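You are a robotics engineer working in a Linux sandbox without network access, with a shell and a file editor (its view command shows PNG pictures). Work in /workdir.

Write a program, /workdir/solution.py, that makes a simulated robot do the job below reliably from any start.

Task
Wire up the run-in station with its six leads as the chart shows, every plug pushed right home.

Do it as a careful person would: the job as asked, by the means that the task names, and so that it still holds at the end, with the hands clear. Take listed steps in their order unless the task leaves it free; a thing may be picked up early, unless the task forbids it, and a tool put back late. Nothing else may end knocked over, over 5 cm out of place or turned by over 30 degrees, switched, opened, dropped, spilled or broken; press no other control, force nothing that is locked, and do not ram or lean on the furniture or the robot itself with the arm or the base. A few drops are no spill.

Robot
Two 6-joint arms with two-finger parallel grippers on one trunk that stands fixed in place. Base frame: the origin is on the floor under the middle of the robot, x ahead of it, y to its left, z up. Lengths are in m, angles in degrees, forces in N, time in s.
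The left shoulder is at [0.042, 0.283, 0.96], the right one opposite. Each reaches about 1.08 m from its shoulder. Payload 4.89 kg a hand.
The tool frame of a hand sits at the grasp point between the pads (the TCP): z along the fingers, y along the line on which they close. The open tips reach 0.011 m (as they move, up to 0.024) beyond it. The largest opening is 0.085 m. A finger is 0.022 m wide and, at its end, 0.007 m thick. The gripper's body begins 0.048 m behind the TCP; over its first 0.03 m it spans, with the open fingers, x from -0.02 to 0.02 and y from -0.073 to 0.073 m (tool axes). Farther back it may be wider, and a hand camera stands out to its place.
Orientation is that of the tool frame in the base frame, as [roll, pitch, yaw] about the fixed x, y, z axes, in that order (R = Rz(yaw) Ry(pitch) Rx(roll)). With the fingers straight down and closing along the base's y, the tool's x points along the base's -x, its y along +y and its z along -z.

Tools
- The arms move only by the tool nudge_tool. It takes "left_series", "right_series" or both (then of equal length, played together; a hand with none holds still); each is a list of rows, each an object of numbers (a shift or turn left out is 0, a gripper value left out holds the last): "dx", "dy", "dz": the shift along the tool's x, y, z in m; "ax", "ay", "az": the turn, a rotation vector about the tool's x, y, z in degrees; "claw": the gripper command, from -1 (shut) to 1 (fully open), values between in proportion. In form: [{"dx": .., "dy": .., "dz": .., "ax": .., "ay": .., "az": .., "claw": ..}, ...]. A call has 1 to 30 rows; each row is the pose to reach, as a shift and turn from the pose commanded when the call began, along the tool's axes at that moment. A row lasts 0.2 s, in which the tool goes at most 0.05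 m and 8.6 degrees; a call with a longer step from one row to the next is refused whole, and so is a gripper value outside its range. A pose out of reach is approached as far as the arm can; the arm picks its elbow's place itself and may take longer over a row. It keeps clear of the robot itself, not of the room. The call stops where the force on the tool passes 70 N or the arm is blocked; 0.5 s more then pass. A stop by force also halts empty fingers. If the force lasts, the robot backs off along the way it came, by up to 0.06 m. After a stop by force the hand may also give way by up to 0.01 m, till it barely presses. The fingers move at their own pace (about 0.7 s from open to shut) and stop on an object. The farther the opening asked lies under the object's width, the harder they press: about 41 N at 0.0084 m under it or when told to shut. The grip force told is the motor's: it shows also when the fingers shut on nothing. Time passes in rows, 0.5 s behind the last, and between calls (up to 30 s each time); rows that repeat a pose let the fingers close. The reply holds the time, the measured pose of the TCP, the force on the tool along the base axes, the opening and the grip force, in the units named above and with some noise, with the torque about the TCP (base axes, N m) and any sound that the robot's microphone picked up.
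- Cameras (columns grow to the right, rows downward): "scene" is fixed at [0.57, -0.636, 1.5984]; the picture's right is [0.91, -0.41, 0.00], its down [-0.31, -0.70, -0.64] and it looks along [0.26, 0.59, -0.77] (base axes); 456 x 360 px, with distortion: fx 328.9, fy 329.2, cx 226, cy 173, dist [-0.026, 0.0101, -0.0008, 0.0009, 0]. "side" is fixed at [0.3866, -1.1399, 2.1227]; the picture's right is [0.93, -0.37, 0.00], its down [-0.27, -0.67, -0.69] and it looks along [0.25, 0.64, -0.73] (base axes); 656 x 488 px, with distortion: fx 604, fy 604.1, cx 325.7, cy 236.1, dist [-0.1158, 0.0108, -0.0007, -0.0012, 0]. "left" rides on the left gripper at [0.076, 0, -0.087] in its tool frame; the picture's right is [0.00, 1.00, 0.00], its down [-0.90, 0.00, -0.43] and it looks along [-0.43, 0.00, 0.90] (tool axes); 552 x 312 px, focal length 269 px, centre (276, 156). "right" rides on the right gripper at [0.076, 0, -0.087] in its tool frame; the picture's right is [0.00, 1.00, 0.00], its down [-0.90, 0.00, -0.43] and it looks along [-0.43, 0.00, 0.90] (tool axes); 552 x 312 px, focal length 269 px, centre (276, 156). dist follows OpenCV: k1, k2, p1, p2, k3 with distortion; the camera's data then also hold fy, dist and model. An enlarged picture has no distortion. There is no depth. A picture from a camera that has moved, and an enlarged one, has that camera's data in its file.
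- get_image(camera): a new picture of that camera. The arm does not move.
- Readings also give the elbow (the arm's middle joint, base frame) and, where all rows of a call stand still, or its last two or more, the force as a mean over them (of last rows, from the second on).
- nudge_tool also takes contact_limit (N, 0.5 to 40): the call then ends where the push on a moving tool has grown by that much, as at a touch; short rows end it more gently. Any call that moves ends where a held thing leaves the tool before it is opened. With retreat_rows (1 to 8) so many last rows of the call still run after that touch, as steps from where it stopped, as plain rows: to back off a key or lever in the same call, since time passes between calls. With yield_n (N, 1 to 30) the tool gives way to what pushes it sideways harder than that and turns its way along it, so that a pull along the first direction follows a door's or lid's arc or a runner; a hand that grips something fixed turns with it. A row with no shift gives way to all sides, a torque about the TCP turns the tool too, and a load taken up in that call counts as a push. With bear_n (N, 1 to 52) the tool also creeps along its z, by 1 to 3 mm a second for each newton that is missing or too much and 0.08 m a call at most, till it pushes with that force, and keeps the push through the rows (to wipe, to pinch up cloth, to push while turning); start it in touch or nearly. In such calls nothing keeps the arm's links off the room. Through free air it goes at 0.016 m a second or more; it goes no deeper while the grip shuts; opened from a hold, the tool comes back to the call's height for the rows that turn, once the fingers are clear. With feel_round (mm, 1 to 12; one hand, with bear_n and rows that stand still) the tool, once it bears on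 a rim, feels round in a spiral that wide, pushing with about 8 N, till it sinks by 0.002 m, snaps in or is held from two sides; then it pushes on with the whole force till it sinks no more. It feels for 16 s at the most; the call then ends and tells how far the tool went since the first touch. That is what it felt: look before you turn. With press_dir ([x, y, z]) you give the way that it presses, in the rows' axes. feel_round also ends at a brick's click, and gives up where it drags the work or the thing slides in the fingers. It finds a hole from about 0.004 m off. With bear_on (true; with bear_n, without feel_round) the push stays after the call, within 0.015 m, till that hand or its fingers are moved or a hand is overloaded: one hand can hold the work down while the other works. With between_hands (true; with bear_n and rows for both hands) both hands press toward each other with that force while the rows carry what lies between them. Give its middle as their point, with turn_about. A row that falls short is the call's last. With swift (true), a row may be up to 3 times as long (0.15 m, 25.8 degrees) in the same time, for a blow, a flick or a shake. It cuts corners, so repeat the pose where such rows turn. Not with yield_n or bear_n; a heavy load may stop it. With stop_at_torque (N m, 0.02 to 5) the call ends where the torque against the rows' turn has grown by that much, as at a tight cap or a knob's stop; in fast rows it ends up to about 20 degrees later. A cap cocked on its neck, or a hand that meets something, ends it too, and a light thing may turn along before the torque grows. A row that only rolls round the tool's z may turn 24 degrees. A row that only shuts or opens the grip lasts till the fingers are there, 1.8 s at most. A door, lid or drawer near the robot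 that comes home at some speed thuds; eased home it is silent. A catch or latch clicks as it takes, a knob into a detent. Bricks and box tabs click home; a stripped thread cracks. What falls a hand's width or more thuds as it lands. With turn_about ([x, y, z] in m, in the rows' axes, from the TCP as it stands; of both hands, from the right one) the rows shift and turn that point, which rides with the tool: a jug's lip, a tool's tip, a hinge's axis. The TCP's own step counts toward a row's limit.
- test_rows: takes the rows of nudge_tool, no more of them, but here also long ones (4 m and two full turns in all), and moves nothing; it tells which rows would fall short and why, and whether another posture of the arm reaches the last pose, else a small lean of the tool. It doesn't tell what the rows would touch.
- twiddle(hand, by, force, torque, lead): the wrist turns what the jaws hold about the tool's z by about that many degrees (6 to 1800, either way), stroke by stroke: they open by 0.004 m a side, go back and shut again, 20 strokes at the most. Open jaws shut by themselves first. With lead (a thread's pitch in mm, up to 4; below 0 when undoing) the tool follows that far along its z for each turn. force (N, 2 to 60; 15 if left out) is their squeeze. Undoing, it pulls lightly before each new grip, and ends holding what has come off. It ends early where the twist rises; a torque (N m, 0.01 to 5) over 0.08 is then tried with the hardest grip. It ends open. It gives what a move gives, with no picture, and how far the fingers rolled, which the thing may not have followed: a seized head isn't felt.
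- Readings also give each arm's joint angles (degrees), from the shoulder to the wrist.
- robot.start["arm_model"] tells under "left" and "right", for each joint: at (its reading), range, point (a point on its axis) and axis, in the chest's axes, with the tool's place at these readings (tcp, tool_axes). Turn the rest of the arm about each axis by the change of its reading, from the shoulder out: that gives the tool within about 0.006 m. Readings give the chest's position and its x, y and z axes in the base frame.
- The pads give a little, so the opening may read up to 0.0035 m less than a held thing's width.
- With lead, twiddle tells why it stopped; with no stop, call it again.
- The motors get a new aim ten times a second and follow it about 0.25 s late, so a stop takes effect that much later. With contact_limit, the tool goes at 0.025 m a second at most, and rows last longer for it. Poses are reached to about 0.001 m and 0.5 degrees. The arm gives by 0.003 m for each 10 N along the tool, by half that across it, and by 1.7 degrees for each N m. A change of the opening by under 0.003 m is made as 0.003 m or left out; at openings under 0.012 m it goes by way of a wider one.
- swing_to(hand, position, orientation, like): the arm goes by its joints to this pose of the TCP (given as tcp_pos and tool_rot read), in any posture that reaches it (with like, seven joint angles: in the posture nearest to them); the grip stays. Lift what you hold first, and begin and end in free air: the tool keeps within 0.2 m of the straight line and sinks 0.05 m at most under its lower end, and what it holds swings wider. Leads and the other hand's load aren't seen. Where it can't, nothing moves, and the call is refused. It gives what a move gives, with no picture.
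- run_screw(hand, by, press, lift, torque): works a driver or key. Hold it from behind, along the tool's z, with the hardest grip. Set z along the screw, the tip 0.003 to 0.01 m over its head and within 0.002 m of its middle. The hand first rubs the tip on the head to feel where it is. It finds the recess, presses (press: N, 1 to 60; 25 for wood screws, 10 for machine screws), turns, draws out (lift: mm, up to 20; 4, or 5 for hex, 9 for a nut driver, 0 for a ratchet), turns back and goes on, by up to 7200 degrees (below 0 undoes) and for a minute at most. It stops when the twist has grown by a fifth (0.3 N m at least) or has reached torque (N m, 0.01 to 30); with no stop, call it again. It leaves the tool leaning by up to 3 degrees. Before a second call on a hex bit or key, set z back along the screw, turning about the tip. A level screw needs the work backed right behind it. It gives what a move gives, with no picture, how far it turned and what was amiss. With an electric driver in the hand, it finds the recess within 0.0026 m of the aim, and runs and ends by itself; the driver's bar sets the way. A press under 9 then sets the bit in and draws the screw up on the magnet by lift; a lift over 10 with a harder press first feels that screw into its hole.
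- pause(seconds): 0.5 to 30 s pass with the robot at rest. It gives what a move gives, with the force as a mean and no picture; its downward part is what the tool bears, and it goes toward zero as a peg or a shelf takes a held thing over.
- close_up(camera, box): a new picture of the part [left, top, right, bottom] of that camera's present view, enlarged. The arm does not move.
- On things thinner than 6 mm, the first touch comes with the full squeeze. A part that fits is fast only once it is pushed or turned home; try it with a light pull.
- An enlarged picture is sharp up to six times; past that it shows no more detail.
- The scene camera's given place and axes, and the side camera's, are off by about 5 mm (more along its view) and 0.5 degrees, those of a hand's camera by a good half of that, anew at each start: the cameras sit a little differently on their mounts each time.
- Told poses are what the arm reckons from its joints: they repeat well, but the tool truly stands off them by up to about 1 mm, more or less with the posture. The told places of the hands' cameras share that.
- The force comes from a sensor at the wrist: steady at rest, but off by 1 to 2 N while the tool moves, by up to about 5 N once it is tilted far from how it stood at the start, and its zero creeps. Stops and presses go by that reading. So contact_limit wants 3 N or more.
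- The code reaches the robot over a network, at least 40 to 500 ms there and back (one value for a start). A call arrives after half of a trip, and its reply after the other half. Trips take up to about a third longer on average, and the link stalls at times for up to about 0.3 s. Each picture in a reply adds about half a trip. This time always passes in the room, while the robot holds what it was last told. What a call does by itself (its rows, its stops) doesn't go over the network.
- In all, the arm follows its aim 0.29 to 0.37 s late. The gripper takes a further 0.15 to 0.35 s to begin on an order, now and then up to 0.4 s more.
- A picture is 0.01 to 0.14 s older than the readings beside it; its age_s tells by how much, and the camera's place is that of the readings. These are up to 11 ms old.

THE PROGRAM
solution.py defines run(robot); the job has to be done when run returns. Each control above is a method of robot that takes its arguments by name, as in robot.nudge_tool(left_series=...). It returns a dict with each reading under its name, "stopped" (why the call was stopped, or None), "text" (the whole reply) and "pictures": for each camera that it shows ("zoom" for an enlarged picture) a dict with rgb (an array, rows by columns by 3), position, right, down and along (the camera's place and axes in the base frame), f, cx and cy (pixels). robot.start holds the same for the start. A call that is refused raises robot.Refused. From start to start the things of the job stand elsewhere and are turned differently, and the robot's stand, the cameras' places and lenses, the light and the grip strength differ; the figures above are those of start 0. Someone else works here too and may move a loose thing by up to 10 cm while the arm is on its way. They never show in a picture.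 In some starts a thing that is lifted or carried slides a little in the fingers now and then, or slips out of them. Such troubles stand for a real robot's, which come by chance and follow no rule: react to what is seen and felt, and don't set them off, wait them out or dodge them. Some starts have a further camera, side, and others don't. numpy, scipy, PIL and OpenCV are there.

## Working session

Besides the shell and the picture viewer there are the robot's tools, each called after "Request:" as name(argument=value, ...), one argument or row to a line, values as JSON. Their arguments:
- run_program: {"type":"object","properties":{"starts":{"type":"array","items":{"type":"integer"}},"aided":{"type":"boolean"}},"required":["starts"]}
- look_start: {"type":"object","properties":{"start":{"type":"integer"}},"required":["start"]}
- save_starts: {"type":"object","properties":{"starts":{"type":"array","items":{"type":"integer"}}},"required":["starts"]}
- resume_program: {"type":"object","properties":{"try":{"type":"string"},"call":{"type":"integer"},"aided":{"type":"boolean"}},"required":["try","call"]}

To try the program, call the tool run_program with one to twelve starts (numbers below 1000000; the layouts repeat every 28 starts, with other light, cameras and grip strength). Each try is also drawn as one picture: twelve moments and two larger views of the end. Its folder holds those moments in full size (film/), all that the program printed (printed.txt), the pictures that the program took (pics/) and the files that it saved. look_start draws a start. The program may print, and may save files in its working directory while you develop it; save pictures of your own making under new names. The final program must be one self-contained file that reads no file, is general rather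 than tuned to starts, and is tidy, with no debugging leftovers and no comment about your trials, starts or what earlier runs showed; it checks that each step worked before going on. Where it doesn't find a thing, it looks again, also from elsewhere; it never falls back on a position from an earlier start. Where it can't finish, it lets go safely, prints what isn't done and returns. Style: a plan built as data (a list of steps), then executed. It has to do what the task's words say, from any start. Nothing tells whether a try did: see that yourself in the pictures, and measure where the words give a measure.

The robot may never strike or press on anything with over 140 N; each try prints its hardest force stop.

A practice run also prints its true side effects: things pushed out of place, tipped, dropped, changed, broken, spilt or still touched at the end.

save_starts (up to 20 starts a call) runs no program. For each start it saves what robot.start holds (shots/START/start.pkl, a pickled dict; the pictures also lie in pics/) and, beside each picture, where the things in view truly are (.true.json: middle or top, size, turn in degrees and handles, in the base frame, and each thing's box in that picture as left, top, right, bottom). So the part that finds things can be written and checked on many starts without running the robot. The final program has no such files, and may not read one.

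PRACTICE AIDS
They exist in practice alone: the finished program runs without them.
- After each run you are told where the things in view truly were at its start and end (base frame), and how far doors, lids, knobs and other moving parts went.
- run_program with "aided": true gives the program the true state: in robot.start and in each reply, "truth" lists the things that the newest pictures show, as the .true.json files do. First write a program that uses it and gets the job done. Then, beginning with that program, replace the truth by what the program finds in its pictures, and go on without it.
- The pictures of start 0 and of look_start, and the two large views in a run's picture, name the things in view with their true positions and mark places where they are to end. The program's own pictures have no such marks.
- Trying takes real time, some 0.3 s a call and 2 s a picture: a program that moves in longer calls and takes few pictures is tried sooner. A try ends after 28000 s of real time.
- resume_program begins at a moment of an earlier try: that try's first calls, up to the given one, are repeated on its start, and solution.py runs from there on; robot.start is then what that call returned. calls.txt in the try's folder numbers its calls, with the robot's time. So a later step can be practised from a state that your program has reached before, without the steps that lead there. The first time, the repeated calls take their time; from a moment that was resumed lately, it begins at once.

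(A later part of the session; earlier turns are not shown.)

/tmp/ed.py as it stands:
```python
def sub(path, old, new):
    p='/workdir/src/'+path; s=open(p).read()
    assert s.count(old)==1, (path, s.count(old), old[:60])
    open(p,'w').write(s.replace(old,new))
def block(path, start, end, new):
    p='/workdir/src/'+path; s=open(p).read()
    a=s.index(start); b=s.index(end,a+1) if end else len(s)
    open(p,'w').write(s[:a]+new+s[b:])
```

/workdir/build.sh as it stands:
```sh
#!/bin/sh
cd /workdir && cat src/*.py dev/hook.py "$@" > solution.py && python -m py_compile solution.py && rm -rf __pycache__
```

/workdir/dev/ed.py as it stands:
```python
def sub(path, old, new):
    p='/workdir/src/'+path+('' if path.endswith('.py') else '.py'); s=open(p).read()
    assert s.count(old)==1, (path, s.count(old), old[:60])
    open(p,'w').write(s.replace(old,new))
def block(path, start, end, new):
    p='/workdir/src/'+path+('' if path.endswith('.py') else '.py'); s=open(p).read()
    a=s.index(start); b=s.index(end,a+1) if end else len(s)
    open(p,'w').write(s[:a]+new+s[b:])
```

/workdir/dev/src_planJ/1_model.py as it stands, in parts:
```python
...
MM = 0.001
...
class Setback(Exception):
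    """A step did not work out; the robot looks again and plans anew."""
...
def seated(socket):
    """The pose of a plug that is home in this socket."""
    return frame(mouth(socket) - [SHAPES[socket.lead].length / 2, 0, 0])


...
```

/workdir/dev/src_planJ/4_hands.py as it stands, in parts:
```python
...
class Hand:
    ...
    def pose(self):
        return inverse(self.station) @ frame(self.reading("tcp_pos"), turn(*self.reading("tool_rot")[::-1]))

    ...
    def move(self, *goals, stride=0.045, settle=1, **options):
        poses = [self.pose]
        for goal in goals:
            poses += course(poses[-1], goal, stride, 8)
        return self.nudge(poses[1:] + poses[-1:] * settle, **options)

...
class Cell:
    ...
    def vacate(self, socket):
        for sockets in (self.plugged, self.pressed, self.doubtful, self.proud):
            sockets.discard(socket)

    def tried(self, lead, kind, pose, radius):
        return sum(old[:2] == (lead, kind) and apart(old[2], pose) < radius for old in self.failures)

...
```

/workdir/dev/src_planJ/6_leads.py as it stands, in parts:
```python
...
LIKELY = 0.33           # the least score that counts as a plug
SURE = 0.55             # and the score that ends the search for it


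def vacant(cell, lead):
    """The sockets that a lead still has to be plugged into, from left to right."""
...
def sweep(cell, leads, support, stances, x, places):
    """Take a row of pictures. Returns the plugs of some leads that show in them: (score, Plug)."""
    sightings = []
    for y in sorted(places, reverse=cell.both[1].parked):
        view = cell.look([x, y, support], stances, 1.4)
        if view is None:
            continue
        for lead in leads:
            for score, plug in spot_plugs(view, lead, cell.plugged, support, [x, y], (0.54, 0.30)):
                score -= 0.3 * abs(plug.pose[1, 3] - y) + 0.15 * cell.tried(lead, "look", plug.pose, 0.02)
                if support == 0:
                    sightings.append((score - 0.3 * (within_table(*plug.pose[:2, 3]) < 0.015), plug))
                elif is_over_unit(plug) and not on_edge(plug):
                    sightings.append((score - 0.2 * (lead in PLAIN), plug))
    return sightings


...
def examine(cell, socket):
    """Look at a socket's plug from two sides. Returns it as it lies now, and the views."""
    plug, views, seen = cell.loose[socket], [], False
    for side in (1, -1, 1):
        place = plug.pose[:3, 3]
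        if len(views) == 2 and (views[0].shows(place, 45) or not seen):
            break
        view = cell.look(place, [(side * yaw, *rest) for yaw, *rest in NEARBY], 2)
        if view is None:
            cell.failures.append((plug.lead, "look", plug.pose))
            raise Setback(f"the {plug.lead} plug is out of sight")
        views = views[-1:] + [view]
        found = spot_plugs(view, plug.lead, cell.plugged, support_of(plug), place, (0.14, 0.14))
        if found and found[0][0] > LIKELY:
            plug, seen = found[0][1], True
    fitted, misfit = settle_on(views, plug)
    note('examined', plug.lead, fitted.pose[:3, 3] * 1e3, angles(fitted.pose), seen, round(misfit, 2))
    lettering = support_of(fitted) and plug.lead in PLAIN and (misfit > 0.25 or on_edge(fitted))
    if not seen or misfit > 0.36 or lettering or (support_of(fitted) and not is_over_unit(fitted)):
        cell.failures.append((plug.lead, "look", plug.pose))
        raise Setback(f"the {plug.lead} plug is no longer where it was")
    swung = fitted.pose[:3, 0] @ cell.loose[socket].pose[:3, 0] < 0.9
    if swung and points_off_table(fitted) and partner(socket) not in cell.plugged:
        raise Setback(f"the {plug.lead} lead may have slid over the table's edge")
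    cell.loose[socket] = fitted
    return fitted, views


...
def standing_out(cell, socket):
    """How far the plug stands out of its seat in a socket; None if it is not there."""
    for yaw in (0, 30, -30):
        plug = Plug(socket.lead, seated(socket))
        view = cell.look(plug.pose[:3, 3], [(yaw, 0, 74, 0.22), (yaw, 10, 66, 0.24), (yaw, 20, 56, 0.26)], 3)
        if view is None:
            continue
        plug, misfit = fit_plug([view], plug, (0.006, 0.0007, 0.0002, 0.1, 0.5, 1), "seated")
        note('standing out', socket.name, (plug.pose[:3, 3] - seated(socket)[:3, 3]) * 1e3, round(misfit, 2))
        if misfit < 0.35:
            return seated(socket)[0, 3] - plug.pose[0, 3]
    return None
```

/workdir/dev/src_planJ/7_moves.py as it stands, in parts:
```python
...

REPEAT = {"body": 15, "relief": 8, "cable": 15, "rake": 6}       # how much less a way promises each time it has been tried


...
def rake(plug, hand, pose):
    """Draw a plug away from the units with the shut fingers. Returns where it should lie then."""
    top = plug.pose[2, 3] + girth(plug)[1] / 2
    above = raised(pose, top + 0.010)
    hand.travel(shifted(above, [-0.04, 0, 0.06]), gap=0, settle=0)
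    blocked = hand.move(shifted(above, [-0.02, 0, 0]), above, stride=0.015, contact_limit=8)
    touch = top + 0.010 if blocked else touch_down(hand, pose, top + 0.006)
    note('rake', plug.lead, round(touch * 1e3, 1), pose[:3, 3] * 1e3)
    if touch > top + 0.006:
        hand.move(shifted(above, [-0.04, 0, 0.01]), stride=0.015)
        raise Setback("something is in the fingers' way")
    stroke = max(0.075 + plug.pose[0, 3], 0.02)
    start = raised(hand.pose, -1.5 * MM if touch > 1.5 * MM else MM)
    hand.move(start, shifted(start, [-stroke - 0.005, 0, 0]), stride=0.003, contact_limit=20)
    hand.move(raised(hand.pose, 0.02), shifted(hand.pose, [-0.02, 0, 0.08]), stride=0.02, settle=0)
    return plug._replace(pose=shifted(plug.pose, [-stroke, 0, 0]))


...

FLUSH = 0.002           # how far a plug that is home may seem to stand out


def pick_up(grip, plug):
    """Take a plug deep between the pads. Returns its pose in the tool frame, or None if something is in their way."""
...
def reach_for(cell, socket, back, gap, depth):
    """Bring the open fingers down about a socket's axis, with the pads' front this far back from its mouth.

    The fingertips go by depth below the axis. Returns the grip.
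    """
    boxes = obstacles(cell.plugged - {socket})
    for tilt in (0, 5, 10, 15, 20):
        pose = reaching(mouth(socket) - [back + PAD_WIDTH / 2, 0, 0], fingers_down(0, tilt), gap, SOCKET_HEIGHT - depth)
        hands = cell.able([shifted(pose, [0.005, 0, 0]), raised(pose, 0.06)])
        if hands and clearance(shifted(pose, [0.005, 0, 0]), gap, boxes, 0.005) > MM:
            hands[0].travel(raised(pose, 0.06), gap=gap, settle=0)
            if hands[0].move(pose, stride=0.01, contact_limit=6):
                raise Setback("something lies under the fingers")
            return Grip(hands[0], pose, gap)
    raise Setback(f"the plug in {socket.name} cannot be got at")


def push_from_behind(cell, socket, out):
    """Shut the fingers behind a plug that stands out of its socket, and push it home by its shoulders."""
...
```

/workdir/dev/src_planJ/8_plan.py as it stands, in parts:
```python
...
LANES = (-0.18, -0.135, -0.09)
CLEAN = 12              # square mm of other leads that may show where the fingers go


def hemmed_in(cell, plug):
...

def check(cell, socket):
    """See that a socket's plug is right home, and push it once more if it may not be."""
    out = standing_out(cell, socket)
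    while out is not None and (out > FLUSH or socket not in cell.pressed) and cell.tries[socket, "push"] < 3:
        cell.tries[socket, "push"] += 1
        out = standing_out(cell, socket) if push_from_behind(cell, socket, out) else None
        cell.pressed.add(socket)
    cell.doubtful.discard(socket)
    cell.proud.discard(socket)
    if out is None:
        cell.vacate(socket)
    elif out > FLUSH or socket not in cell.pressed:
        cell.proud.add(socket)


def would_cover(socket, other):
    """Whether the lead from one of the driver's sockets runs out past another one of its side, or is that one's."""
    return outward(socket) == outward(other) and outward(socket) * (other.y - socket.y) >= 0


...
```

```bash
cd /workdir && cat src/1_model.py src/2_station.py
```

```text
"""Wire up the run-in station: six leads, twelve plugs, each pushed right home.

All work is planned in the station's frame: the origin lies on the table under
the middle of the driver's front, x points into the units, y to the left, z up.
A plug's frame lies in the middle of its body, with x toward its tip.
Lengths are in m, angles in degrees, forces in N.
"""
from collections import Counter, namedtuple
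from functools import lru_cache
from itertools import islice, product

import cv2
import numpy as np
from scipy.optimize import least_squares
from scipy.spatial.transform import Rotation

MM = 0.001

# ---------------------------------------------------------------- the station

Unit = namedtuple("Unit", "y width depth colour")
Shape = namedtuple("Shape", "length width height tip tip_width tip_height round")
Socket = namedtuple("Socket", "name lead y pale")

UNITS = {
    "POWER UNIT": Unit(0.385, 0.086, 0.130, (50, 50, 52)),
    "READER": Unit(0.285, 0.074, 0.100, (190, 192, 195)),
    "DOCK A": Unit(0.183, 0.090, 0.180, (80, 90, 105)),
    "DRIVER": Unit(0.0, 0.236, 0.090, (85, 95, 110)),
    "DOCK B": Unit(-0.183, 0.090, 0.180, (80, 90, 105)),
    "LAMP": Unit(-0.280, 0.064, 0.070, (45, 45, 48)),
    "NETWORK": Unit(-0.372, 0.080, 0.070, (215, 210, 195)),
}
# The wiring chart, in the order of the driver's sockets: socket, lead, unit.
CHART = [
    ("POWER", "black", "POWER UNIT"),
    ("SCAN", "white", "READER"),
    ("OUT 1", "blue", "DOCK B"),
    ("OUT 2", "red", "DOCK A"),
    ("LAMP", "green", "LAMP"),
    ("NET", "yellow", "NETWORK"),
]
SHAPES = {
    "black": Shape(0.030, 0.0115, 0.0115, 0.009, 0.0055, 0.0055, True),
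    "white": Shape(0.027, 0.016, 0.009, 0.009, 0.012, 0.0045, False),
    "blue": Shape(0.027, 0.021, 0.011, 0.009, 0.014, 0.0045, False),
    "red": Shape(0.027, 0.021, 0.011, 0.009, 0.014, 0.0045, False),
    "green": Shape(0.028, 0.0105, 0.0105, 0.014, 0.0035, 0.0035, True),
    "yellow": Shape(0.025, 0.0145, 0.012, 0.013, 0.0117, 0.008, False),
}
TABLE_HEIGHT = 0.74
UNIT_HEIGHT = 0.066
SOCKET_HEIGHT = 0.034
SOCKET_PITCH = 0.038
RELIEF = 0.010          # the cone between a plug's body and its cable
CABLE = 0.004
LEAD_LENGTH = 0.53      # from the middle of one plug to that of the other
SPAN = 0.43             # how far apart a lead's plugs may be while it stays slack
BOW = 0.19              # how far behind a plug its cable bows out before it has turned aside
TABLE_EDGE = -0.255
TABLE_END = 0.647
LAMP_TOWER = (0.017, UNITS["LAMP"].y - 0.019, UNIT_HEIGHT), (0.058, UNITS["LAMP"].y + 0.019, 0.160)

DRIVER_SOCKETS = [Socket("DRIVER " + name, lead, (2.5 - i) * SOCKET_PITCH, False)
                  for i, (name, lead, _) in enumerate(CHART)]
UNIT_SOCKETS = [Socket(unit, lead, UNITS[unit].y, min(UNITS[unit].colour) > 128)
                for _, lead, unit in CHART]
SOCKETS = DRIVER_SOCKETS + UNIT_SOCKETS


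class Setback(Exception):
    """A step did not work out; the robot looks again and plans anew."""


# ------------------------------------------------------------------- geometry

def frame(position=(0, 0, 0), rotation=None):
    pose = np.eye(4)
    pose[:3, 3] = position
    if rotation is not None:
        pose[:3, :3] = rotation
    return pose


def turn(yaw=0.0, pitch=0.0, roll=0.0):
    return Rotation.from_euler("xyz", [roll, pitch, yaw], degrees=True).as_matrix()


def angles(pose):
    """Yaw, pitch and roll of a pose."""
    return Rotation.from_matrix(pose[:3, :3]).as_euler("xyz", degrees=True)[::-1]


def inverse(pose):
    return frame(-pose[:3, :3].T @ pose[:3, 3], pose[:3, :3].T)


def transform(pose, points):
    return np.asarray(points, float) @ pose[:3, :3].T + pose[:3, 3]


def shifted(pose, shift):
    return frame(shift) @ pose


def apart(one, other):
    return np.linalg.norm(one[:3, 3] - other[:3, 3])


def levelled(pose):
    return frame(pose[:3, 3], turn(angles(pose)[0]))


def twist(vector):
    """The pose for a shift and a rotation vector in degrees."""
    return frame(vector[:3], Rotation.from_rotvec(vector[3:], degrees=True).as_matrix())


def between(start, goal):
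    """Shift and rotation vector that lead from start to goal, in start's axes."""
    step = inverse(start) @ goal
    return np.r_[step[:3, 3], Rotation.from_matrix(step[:3, :3]).as_rotvec(degrees=True)]


def course(start, goal, stride, swing):
    """Evenly spaced poses after start, up to goal."""
    step = between(start, goal)
    count = max(1, int(np.ceil(max(np.linalg.norm(step[:3]) / stride, np.linalg.norm(step[3:]) / swing))))
    return [start @ twist(step * (i + 1) / count) for i in range(count)]


def fingers_down(yaw=0.0, tilt=0.0, lean=0.0):
    """A tool facing along yaw, tilted back toward its camera and leaning to the right."""
    return turn(yaw) @ turn(roll=lean) @ turn(pitch=180 - tilt)


def ramp(value, low, high):
    return np.clip((value - low) / (high - low), 0, 1)


def mouth(socket):
    return np.array([0, socket.y, SOCKET_HEIGHT])


def seated(socket):
    """The pose of a plug that is home in this socket."""
    return frame(mouth(socket) - [SHAPES[socket.lead].length / 2, 0, 0])


def partner(socket):
    """The socket at the other end of the same lead."""
    return next(other for other in SOCKETS if other.lead == socket.lead and other != socket)


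def pointing(socket):
    """The way along y (1 or -1) in which a socket's plug points when its lead lies stretched out."""
    return np.sign(socket.y - partner(socket).y)


def outward(socket):
    """The way along y (1 or -1) in which a socket's lead runs from the driver to its unit."""
    return pointing(socket) * (-1 if socket in DRIVER_SOCKETS else 1)


def prism(front, back, width, height, is_round, taper=1.0):
    """Corner points of a box, cylinder or cone along x."""
    if is_round:
        around = np.linspace(0, 2 * np.pi, 20, endpoint=False)
        ring = np.c_[np.cos(around), np.sin(around)]
    else:
        ring = np.array(list(product((-1, 1), repeat=2)))
    ring = ring * [width / 2, height / 2]
    return np.vstack([np.c_[np.full(len(ring), x), ring * scale] for x, scale in ((front, 1), (back, taper))])


@lru_cache(None)
def plug_parts(lead):
    """Body, relief and tip of a plug, as convex point sets in its frame."""
    shape = SHAPES[lead]
    half = shape.length / 2
    return (prism(half, -half, shape.width, shape.height, shape.round),
            prism(-half, -half - RELIEF, 0.0075, 0.0075, True, 0.7),
            prism(half + shape.tip, half, shape.tip_width, shape.tip_height, shape.round))


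# -------------------------------------------------------------- the hand's body

CAMERA = frame([0.076, 0, -0.087], turn(pitch=-25.55) @ turn(yaw=90))
FOCAL = 269.0
PICTURE = np.array([552, 312])
FULL_GAP = 0.085
PAD_WIDTH = 0.022
PAD_THICKNESS = 0.0065


def fingertip(gap):
    """How far the fingertips stand out beyond the TCP at an opening."""
    return np.sqrt(0.055 ** 2 - (gap / 2 - 0.0075) ** 2) - 0.031


@lru_cache(64)
def hand_surface(gap):
    """Points on the outside of the gripper and its camera, in the tool frame."""
    tip, half = fingertip(gap) / MM, gap / 2 / MM
    elbow_z, elbow_y = -62 - half * 2 / 3, 61 + half * 0.4
    knuckle = half + 28
    # Tapered blocks in mm: z from and to, x from and to, half width at either z.
    blocks = [(tip, tip - 38, -11, 11, half + 6.5, half + 6.5),
              (tip - 6.5, tip - 39, -7.5, 7.5, half + 12.5, half + 12.5),
              (tip - 37, tip - 46, -13.5, 13.5, half + 13, knuckle),
              (tip - 42, tip - 46, -17.5, 17.5, knuckle - 6, knuckle),
              (tip - 46, elbow_z, -17.5, 17.5, knuckle, elbow_y),
              (elbow_z, -100, -20, 20, elbow_y, 50),
              (-100, -200, -38, 38, 20, 20),
              (-100, -200, -25, 25, 38, 38),
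              (-83, -120, -57, -33, 15, 15),
              (-83, -120, 30, 92, 25, 25)]
    points = []
    for z0, z1, x0, x1, y0, y1 in blocks:
        grid = np.stack(np.meshgrid(*(np.linspace(0, 1, int(size / 7) + 2)
                                      for size in (x1 - x0, 2 * max(y0, y1), z0 - z1))), -1).reshape(-1, 3)
        a, b, c = grid[(np.abs(grid - 0.5) > 0.499).any(1)].T
        points.append(np.c_[x0 + a * (x1 - x0), (2 * b - 1) * (y0 + c * (y1 - y0)), z0 + c * (z1 - z0)])
    return np.vstack(points) * MM


def unit_box(unit):
    return (0, unit.y - unit.width / 2, 0), (unit.depth, unit.y + unit.width / 2, UNIT_HEIGHT)


def obstacles(plugged):
    """Boxes (low corner, high corner) for the units, the chart behind them and the plugs that are in."""
    boxes = [unit_box(unit) for unit in UNITS.values()]
    boxes += [((0.012, y - 0.043, 0), (0.18, y + 0.043, 0.080)) for y in (UNITS["DOCK A"].y, UNITS["DOCK B"].y)]
    boxes.append(LAMP_TOWER)
    boxes.append(((0.15, -0.7, 0), (0.6, 0.7, 0.30)))
    for socket in plugged:
        shape = SHAPES[socket.lead]
        size = np.array([shape.length, shape.width / 2, shape.height / 2])
        boxes.append((mouth(socket) - size, mouth(socket) + size * [0, 1, 1]))
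        boxes.append((mouth(socket) - [shape.length + 0.02, 0.003, 0.005], mouth(socket) + [0, 0.003, 0.003]))
    return np.array(boxes, float)


def clearance(pose, gap, boxes, most=0.03):
    """The least distance between the hand and the boxes (below zero where they overlap)."""
    points = transform(pose, hand_surface(round(float(gap), 3)))
    least = most
    near = ((boxes[:, 0] < points.max(0) + most) & (boxes[:, 1] > points.min(0) - most)).all(1)
    for low, high in boxes[near]:
        out = np.maximum(low - points, points - high)
        least = min(least, (np.linalg.norm(np.maximum(out, 0), axis=1) + np.minimum(out.max(1), 0)).min())
    return least


def lowest(pose, gap):
    """The height of the hand's lowest point."""
    return (hand_surface(round(float(gap), 3)) @ pose[2, :3]).min() + pose[2, 3]


def spare_reach(side, pose):
    """How much farther an arm could stretch with its tool at this pose of the base frame."""
    sign = 1 if side == "left" else -1
    axis = pose[:3, 2]
    wrist = pose[:3, 3] - 0.2421 * axis - [0.06, 0.42 * sign, 0.96]
    radius = np.hypot(*wrist[:2])
    if radius < 0.25:
        return -1.0
    bearing = np.arctan2(wrist[1], wrist[0]) + sign * np.arcsin(0.1333 / radius)
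    normal = np.array([-np.sin(bearing), np.cos(bearing), 0])
    link = np.cross(normal, axis)
    link /= -np.linalg.norm(link)
    if abs(np.degrees(np.arctan2(link @ pose[:3, 1], -link @ pose[:3, 0]))) > 168:
        return -1.0
    return 0.817 - np.linalg.norm(wrist + sign * 0.1333 * normal - 0.0997 * link)


# -------------------------------------------------------------------- pictures

class View:
    """A picture with the pose of its camera (axes: right, down, along)."""

    def __init__(self, picture):
        self.rgb = np.ascontiguousarray(picture["rgb"], np.uint8)
        self.focal = picture["f"]
        self.centre = np.array([picture["cx"], picture["cy"]]) - 0.5
        axes = np.array([picture["right"], picture["down"], picture["along"]]).T
        self.told = frame(picture["position"], Rotation.from_matrix(axes).as_matrix())
        self.pose = self.told
        self.tool = self.gap = self.tone = self.maps = None

    def project(self, points):
        local = transform(inverse(self.pose), points)
        return self.centre + self.focal * local[..., :2] / np.maximum(local[..., 2:], MM)

    def shows(self, point, margin=0):
        pixel = self.project(point)
        return bool(np.all(pixel > margin) and np.all(pixel < np.array(self.rgb.shape[1::-1]) - margin))

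    def flatten(self, sheet, image=None):
        """Resample the picture (or an image of its size) onto a sheet; what is not seen is zero."""
        rotation, position = self.pose[:3, :3], self.pose[:3, 3]
        lens = np.array([[self.focal, 0, self.centre[0]], [0, self.focal, self.centre[1]], [0, 0, 1]])
        warp = lens @ rotation.T @ np.c_[sheet.across, sheet.down, sheet.origin - position]
        return cv2.warpPerspective(self.rgb if image is None else image, warp, sheet.size,
                                   flags=cv2.INTER_LINEAR | cv2.WARP_INVERSE_MAP)


class Sheet:
    """A grid of pixels on a plane in space, about a middle point."""

    def __init__(self, middle, across, down, extent, step):
        self.step = step
        self.size = tuple(2 * int(round(side / 2 / step)) + 1 for side in extent)
        self.across, self.down = np.multiply(across, step), np.multiply(down, step)
        self.origin = np.asarray(middle) - self.across * (self.size[0] // 2) - self.down * (self.size[1] // 2)

    def point(self, column, row):
        return self.origin + np.multiply.outer(column, self.across) + np.multiply.outer(row, self.down)

    def points(self):
        return self.point(*np.meshgrid(np.arange(self.size[0]), np.arange(self.size[1])))

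    def pixel(self, points):
        return (np.asarray(points) - self.origin) @ np.c_[self.across, self.down] / self.step ** 2


def level_sheet(middle, extent, step, yaw=0.0):
    """A level sheet as the robot would see it from above: rows run toward the robot."""
    axes = turn(yaw)
    return Sheet(middle, -axes[:, 1], -axes[:, 0], extent, step)


def fill(image, pixels, value):
    """Paint the convex hull of some pixel positions."""
    hull = cv2.convexHull(np.int32(np.round(np.clip(pixels, -20000, 20000) * 16)))
    cv2.fillConvexPoly(image, hull, value, cv2.LINE_8, 4)


def blur(image, sigma):
    return cv2.GaussianBlur(image, (0, 0), sigma)


def best_match(image, template):
    """Score and place (column, row) of the template's middle where it fits the image best."""
    scores = cv2.matchTemplate(image, template, cv2.TM_CCOEFF_NORMED)
    row, column = np.unravel_index(scores.argmax(), scores.shape)
    place = np.array([column, row], float) + (np.array(template.shape[1::-1]) - 1) / 2
    if not (0 < row < scores.shape[0] - 1 and 0 < column < scores.shape[1] - 1):
        return 0.0, place
    for axis, (a, b, c) in enumerate((scores[row, column - 1:column + 2], scores[row - 1:row + 2, column])):
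        place[axis] += 0.5 * (a - c) / min(a - 2 * b + c, -1e-9)
    return float(scores[row, column]), place


# ------------------------------------------------ the station and its sockets

def station_picture(sheet, camera):
    """How the row of units looks from a camera's place, flattened at the height of their tops."""
    image = np.full(sheet.size[::-1] + (3,), (185, 158, 122), np.uint8)

    def top(y, width, near, far):
        return np.array(list(product((near, far), (y - width / 2, y + width / 2), (UNIT_HEIGHT,))))

    for unit in UNITS.values():
        foot = camera + (top(unit.y, unit.width, 0, unit.depth) * [1, 1, 0] - camera) * (1 - UNIT_HEIGHT / camera[2])
        outline = np.vstack([foot, top(unit.y, unit.width, 0, unit.depth)])
        fill(image, sheet.pixel(outline), tuple(0.7 * c for c in unit.colour))
    for unit in UNITS.values():
        fill(image, sheet.pixel(top(unit.y, unit.width, 0, unit.depth)), unit.colour)
    fill(image, sheet.pixel(top(UNITS["READER"].y, 0.056, 0.037, 0.092)), (105, 45, 45))
    for dock in ("DOCK A", "DOCK B"):
        fill(image, sheet.pixel(top(UNITS[dock].y, 0.074, 0.018, 0.178)), (25, 25, 30))
    return image


def tones(image):
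    """Brightness and warmth of an image, with the unseen parts made neutral."""
    logs = np.log(image.astype(np.float32) + 20)
    both = np.dstack([logs.mean(-1), 2 * (logs[..., 0] - logs[..., 2])])
    seen = cv2.erode(image.max(-1), np.ones((3, 3))) > 0
    if seen.any():
        both[~seen] = both[seen].mean(0)
    return blur(both, 1)


def find_station(view, bearing):
    """Score and rough pose of the station in a picture from high above (base frame)."""
    def search(middle, extent, step, yaws, camera):
        model = level_sheet([0.06, 0, UNIT_HEIGHT], (0.92, 0.24), step)
        template = tones(station_picture(model, camera))
        results = []
        for yaw in yaws:
            sheet = level_sheet(middle, extent, step, yaw)
            score, place = best_match(tones(view.flatten(sheet)), template)
            results.append((score, frame(sheet.point(*place), turn(yaw)) @ frame([-0.06, 0, -UNIT_HEIGHT])))
        return max(results, key=lambda result: result[0])

    ahead = turn(bearing) @ [0.85, 0, TABLE_HEIGHT + UNIT_HEIGHT]
    _, pose = search(ahead, (1.9, 0.9), 0.006, bearing + np.arange(-36, 37, 3), np.array([-0.27, 0, 0.6]))
    return search(transform(pose, [0.06, 0, UNIT_HEIGHT]), (1.0, 0.32), 0.002,
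                  angles(pose)[0] + np.arange(-3, 3.1, 0.5), transform(inverse(pose), view.pose[:3, 3]))


@lru_cache(None)
def socket_template(socket, step):
    """A socket shows as a dark plate in a thin metal rim."""
    shape = SHAPES[socket.lead]
    half = np.array([shape.tip_width, shape.tip_height]) / 2 + 0.00085
    sheet = Sheet(np.zeros(3), [1, 0, 0], [0, 1, 0], 2 * half + 0.004, step)
    offsets = np.abs(sheet.points()[..., :2])
    out = np.linalg.norm(offsets, axis=-1) - half[0] if shape.round else (offsets - half).max(-1)
    shades = [0.15, 0.65, 0.65, 1] if socket.pale else [0.15, 1, 1, 0.35]
    return blur(np.interp(out / MM, [-0.4, -0.2, 0.2, 0.4], shades).astype(np.float32), 0.25 * MM / step)


def find_socket(view, socket, span):
    """Where a socket shows on the plane of the fronts, within span of its place; else None."""
    step = 0.2 * MM
    template = socket_template(socket, step)
    sheet = Sheet(mouth(socket), [0, -1, 0], [0, 0, -1], np.array(template.shape[::-1]) * step + 2 * span, step)
    score, place = best_match(view.flatten(sheet).mean(-1, dtype=np.float32), template)
    point = sheet.point(*place)
    return point if score > 0.68 and view.shows(point, 10) else None


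def find_pads(view):
    """The upper ends of the open pads' grey sides: (place in the tool frame, pixel) for each one found."""
    step = 0.25 * MM
    template = np.zeros((72, 38), np.float32)
    template[16:, 8:30] = 1
    marks = []
    for sign in (-1, 1):
        mark = np.array([PAD_WIDTH / 2, sign * 0.0465, -0.0227])
        sheet = Sheet(mark, [0, 1, 0], [0, 0, 1], (0.034, 0.050), step)
        score, place = best_match(view.flatten(sheet).mean(-1, dtype=np.float32), blur(template, 1.5))
        if score > 0.7:
            marks.append((mark, view.project(sheet.point(*place))))
    return marks


def adjust(station, sightings, pads):
    """Fit the station's pose and the camera's error on its mount to sightings (view, point, pixel).

    Returns both, and how far each sighting of a socket is left off.
    """
    def solution(x):
        return station @ twist(np.r_[x[:3], 0, 0, x[3]]), twist(x[4:])

    def miss(view, local, pixel):
        return local[:2] - (pixel - view.centre) / view.focal * local[2]

    def misses(x):
        pose, mount = solution(x)
        return np.array([miss(view, transform(inverse(view.told @ mount) @ pose, point), pixel)
                         for view, point, pixel in sightings]
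                        + [miss(view, transform(inverse(CAMERA @ mount), point), pixel)
                           for view, point, pixel in pads])

    def residuals(x):
        return np.r_[misses(x).ravel() / 0.0003, x / [0.03, 0.03, 0.01, 3, 0.003, 0.003, 0.007, 0.3, 0.3, 0.3]]

    x = least_squares(residuals, np.zeros(10), loss="soft_l1", x_scale=np.repeat([MM, 0.1, MM, 0.1], [3, 1, 3, 3])).x
    return (*solution(x), np.linalg.norm(misses(x)[:len(sightings)], axis=1))
```

```bash
cd /workdir && grep -h "standing out" runs/03[45]_*/notes.txt | sed 's/\[/ /;s/\]/ /' | python -c "
import sys,collections,numpy as np
d=collections.defaultdict(list)
for l in sys.stdin:
    p=l.split()
    name=' '.join(p[4:-4]); d[name].append(-float(p[-4]))
for k,v in d.items(): print(f'{k:14s}',len(v),np.round(np.percentile(v,[0,10,50,90,100]),1), np.round(sorted(v)[-5:],1))
"; grep -c "from behind" runs/03[45]_*/notes.txt | head -30; ls runs/035_start213
```

```text
NETWORK        24 [-0.9 -0.5 -0.2  0.2  0.4] [0.1 0.2 0.2 0.4 0.4]
LAMP           24 [-1.2 -1.  -0.8 -0.5 -0.1] [-0.5 -0.5 -0.5 -0.3 -0.1]
DOCK B         24 [-1.3 -1.2 -0.7 -0.3  0. ] [-0.4 -0.4 -0.3 -0.1  0. ]
DRIVER NET     24 [-0.4 -0.3 -0.2 -0.   0.2] [-0.   0.  -0.   0.2  0.2]
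DRIVER LAMP    24 [-1.  -1.  -0.8 -0.6 -0.6] [-0.6 -0.6 -0.6 -0.6 -0.6]
DRIVER OUT 1   24 [-1.2 -0.8 -0.4  0.1  0.5] [0.1 0.1 0.1 0.1 0.5]
DRIVER OUT 2   25 [-0.2  0.   0.4  0.9  8.8] [0.7 0.9 0.9 2.  8.8]
DRIVER SCAN    23 [-0.6 -0.2  0.2  0.5  1. ] [0.3 0.3 0.6 0.6 1. ]
DRIVER POWER   24 [-1.6 -1.4 -1.2 -0.7 -0.6] [-0.8 -0.8 -0.7 -0.7 -0.6]
DOCK A         24 [-0.1 -0.1  0.2  0.4  0.8] [0.3 0.4 0.4 0.4 0.8]
READER         23 [-0.8 -0.5  0.1  0.4  0.5] [0.3 0.3 0.4 0.4 0.5]
POWER UNIT     24 [-2.2 -1.6 -1.2 -0.7 -0.6] [-0.8 -0.7 -0.7 -0.7 -0.6]
runs/034_start196/notes.txt:0
runs/034_start198/notes.txt:0
runs/034_start199/notes.txt:0
runs/034_start200/notes.txt:0
runs/034_start201/notes.txt:0
runs/034_start202/notes.txt:0
runs/034_start203/notes.txt:0
runs/034_start204/notes.txt:0
runs/034_start205/notes.txt:0
runs/034_start206/notes.txt:0
runs/034_start210/notes.txt:0
runs/034_start211/notes.txt:0
runs/035_start199/notes.txt:0
runs/035_start212/notes.txt:0
runs/035_start213/notes.txt:0
runs/035_start214/notes.txt:0
runs/035_start215/notes.txt:1
runs/035_start216/notes.txt:0
runs/035_start217/notes.txt:0
runs/035_start218/notes.txt:0
runs/035_start219/notes.txt:0
runs/035_start220/notes.txt:0
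runs/035_start221/notes.txt:0
runs/035_start222/notes.txt:0
calls.txt
film
film.png
moves.txt
notes.txt
pics
printed.txt
solution.py
views.pkl
```

```bash
cd /workdir/dev && cat ed.py && python - <<'EOF'
from ed import *
sub('7_moves', "stride=0.003, contact_limit=20)", "stride=0.0012, contact_limit=14)")
sub('7_moves', "FLUSH = 0.002           # how far a plug that is home may seem to stand out\n\n\n", "")
sub('7_moves', """                raise Setback("something lies under the fingers")
            return Grip""", """                raise Setback("something lies under the fingers")
            hands[0].move(pose)
            return Grip""")
sub('7_moves', """REPEAT = {"body": 15, "relief": 8, "cable": 15, "rake": 6}       # how much less a way promises each time it has been tried
""", """# How much less a way promises each time it has been tried.
REPEAT = {"body": 15, "relief": 8, "cable": 15, "rake": 6}
""")
sub('6_leads', """SURE = 0.55             # and the score that ends the search for it
""", """SURE = 0.55             # and the score that ends the search for it
# How much of a dark plug's shaded rear end does not show when it is in its socket.
SHADED = {"black": 1.2 * MM, "green": 0.8 * MM, "blue": 0.6 * MM}
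""")
sub('6_leads', "            return seated(socket)[0, 3] - plug.pose[0, 3]\n", "            return seated(socket)[0, 3] - plug.pose[0, 3] + SHADED.get(socket.lead, 0)\n")
sub('6_leads', """        if view is None:
            cell.failures.append((plug.lead, "look", plug.pose))
            raise Setback(f"the {plug.lead} plug is out of sight")
        views = views[-1:] + [view]""", """        if view is None:
            cell.failures.append((plug.lead, "look", cell.loose[socket].pose))
            raise Setback(f"the {plug.lead} plug is out of sight")
        views = views[-1:] + [view]""")
sub('6_leads', """        cell.failures.append((plug.lead, "look", plug.pose))
        raise Setback(f"the {plug.lead} plug is no longer where it was")""", """        cell.failures.append((plug.lead, "look", cell.loose[socket].pose))
        raise Setback(f"the {plug.lead} plug is no longer where it was")""")
sub('8_plan', """CLEAN = 12              # square mm of other leads that may show where the fingers go
""", """CLEAN = 12              # square mm of other leads that may show where the fingers go
FLUSH = 0.0008          # how far a plug may seem to stand out; twice that once it has been pushed again
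""")
block('8_plan', "def check(cell, socket):", "def would_cover(", '''def check(cell, socket):
    """See that a socket's plug is right home, and push it once more if it may not be."""
    def is_home():
        return socket in cell.pressed and out < FLUSH * (2 if cell.tries[socket, "push"] else 1)

    out = standing_out(cell, socket)
    while out is not None and not is_home() and cell.tries[socket, "push"] < 3:
        cell.tries[socket, "push"] += 1
        out = standing_out(cell, socket) if push_from_behind(cell, socket, out) else None
        cell.pressed.add(socket)
    cell.doubtful.discard(socket)
    cell.proud.discard(socket)
    if out is None:
        cell.vacate(socket)
    elif not is_home():
        cell.proud.add(socket)


''')
EOF
cd /workdir && ./build.sh && diff -r src dev/src_planJ | head -100
```

```text
def sub(path, old, new):
    p='/workdir/src/'+path+('' if path.endswith('.py') else '.py'); s=open(p).read()
    assert s.count(old)==1, (path, s.count(old), old[:60])
    open(p,'w').write(s.replace(old,new))
def block(path, start, end, new):
    p='/workdir/src/'+path+('' if path.endswith('.py') else '.py'); s=open(p).read()
    a=s.index(start); b=s.index(end,a+1) if end else len(s)
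    open(p,'w').write(s[:a]+new+s[b:])
diff -r src/6_leads.py dev/src_planJ/6_leads.py
17,18d16
< # How much of a dark plug's shaded rear end does not show when it is in its socket.
< SHADED = {"black": 1.2 * MM, "green": 0.8 * MM, "blue": 0.6 * MM}
102c100
<             cell.failures.append((plug.lead, "look", cell.loose[socket].pose))
---
>             cell.failures.append((plug.lead, "look", plug.pose))
112c110
<         cell.failures.append((plug.lead, "look", cell.loose[socket].pose))
---
>         cell.failures.append((plug.lead, "look", plug.pose))
233c231
<             return seated(socket)[0, 3] - plug.pose[0, 3] + SHADED.get(socket.lead, 0)
---
>             return seated(socket)[0, 3] - plug.pose[0, 3]
diff -r src/7_moves.py dev/src_planJ/7_moves.py
206,207c206
< # How much less a way promises each time it has been tried.
< REPEAT = {"body": 15, "relief": 8, "cable": 15, "rake": 6}
---
> REPEAT = {"body": 15, "relief": 8, "cable": 15, "rake": 6}       # how much less a way promises each time it has been tried
238c237
<     hand.move(start, shifted(start, [-stroke - 0.005, 0, 0]), stride=0.0012, contact_limit=14)
---
>     hand.move(start, shifted(start, [-stroke - 0.005, 0, 0]), stride=0.003, contact_limit=20)
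359a359,361
> FLUSH = 0.002           # how far a plug that is home may seem to stand out
> 
> 
507d508
<             hands[0].move(pose)
diff -r src/8_plan.py dev/src_planJ/8_plan.py
10d9
< FLUSH = 0.0008          # how far a plug may seem to stand out; twice that once it has been pushed again
115,117d113
<     def is_home():
<         return socket in cell.pressed and out < FLUSH * (2 if cell.tries[socket, "push"] else 1)
< 
119c115
<     while out is not None and not is_home() and cell.tries[socket, "push"] < 3:
---
>     while out is not None and (out > FLUSH or socket not in cell.pressed) and cell.tries[socket, "push"] < 3:
127c123
<     elif not is_home():
---
>     elif out > FLUSH or socket not in cell.pressed:
```

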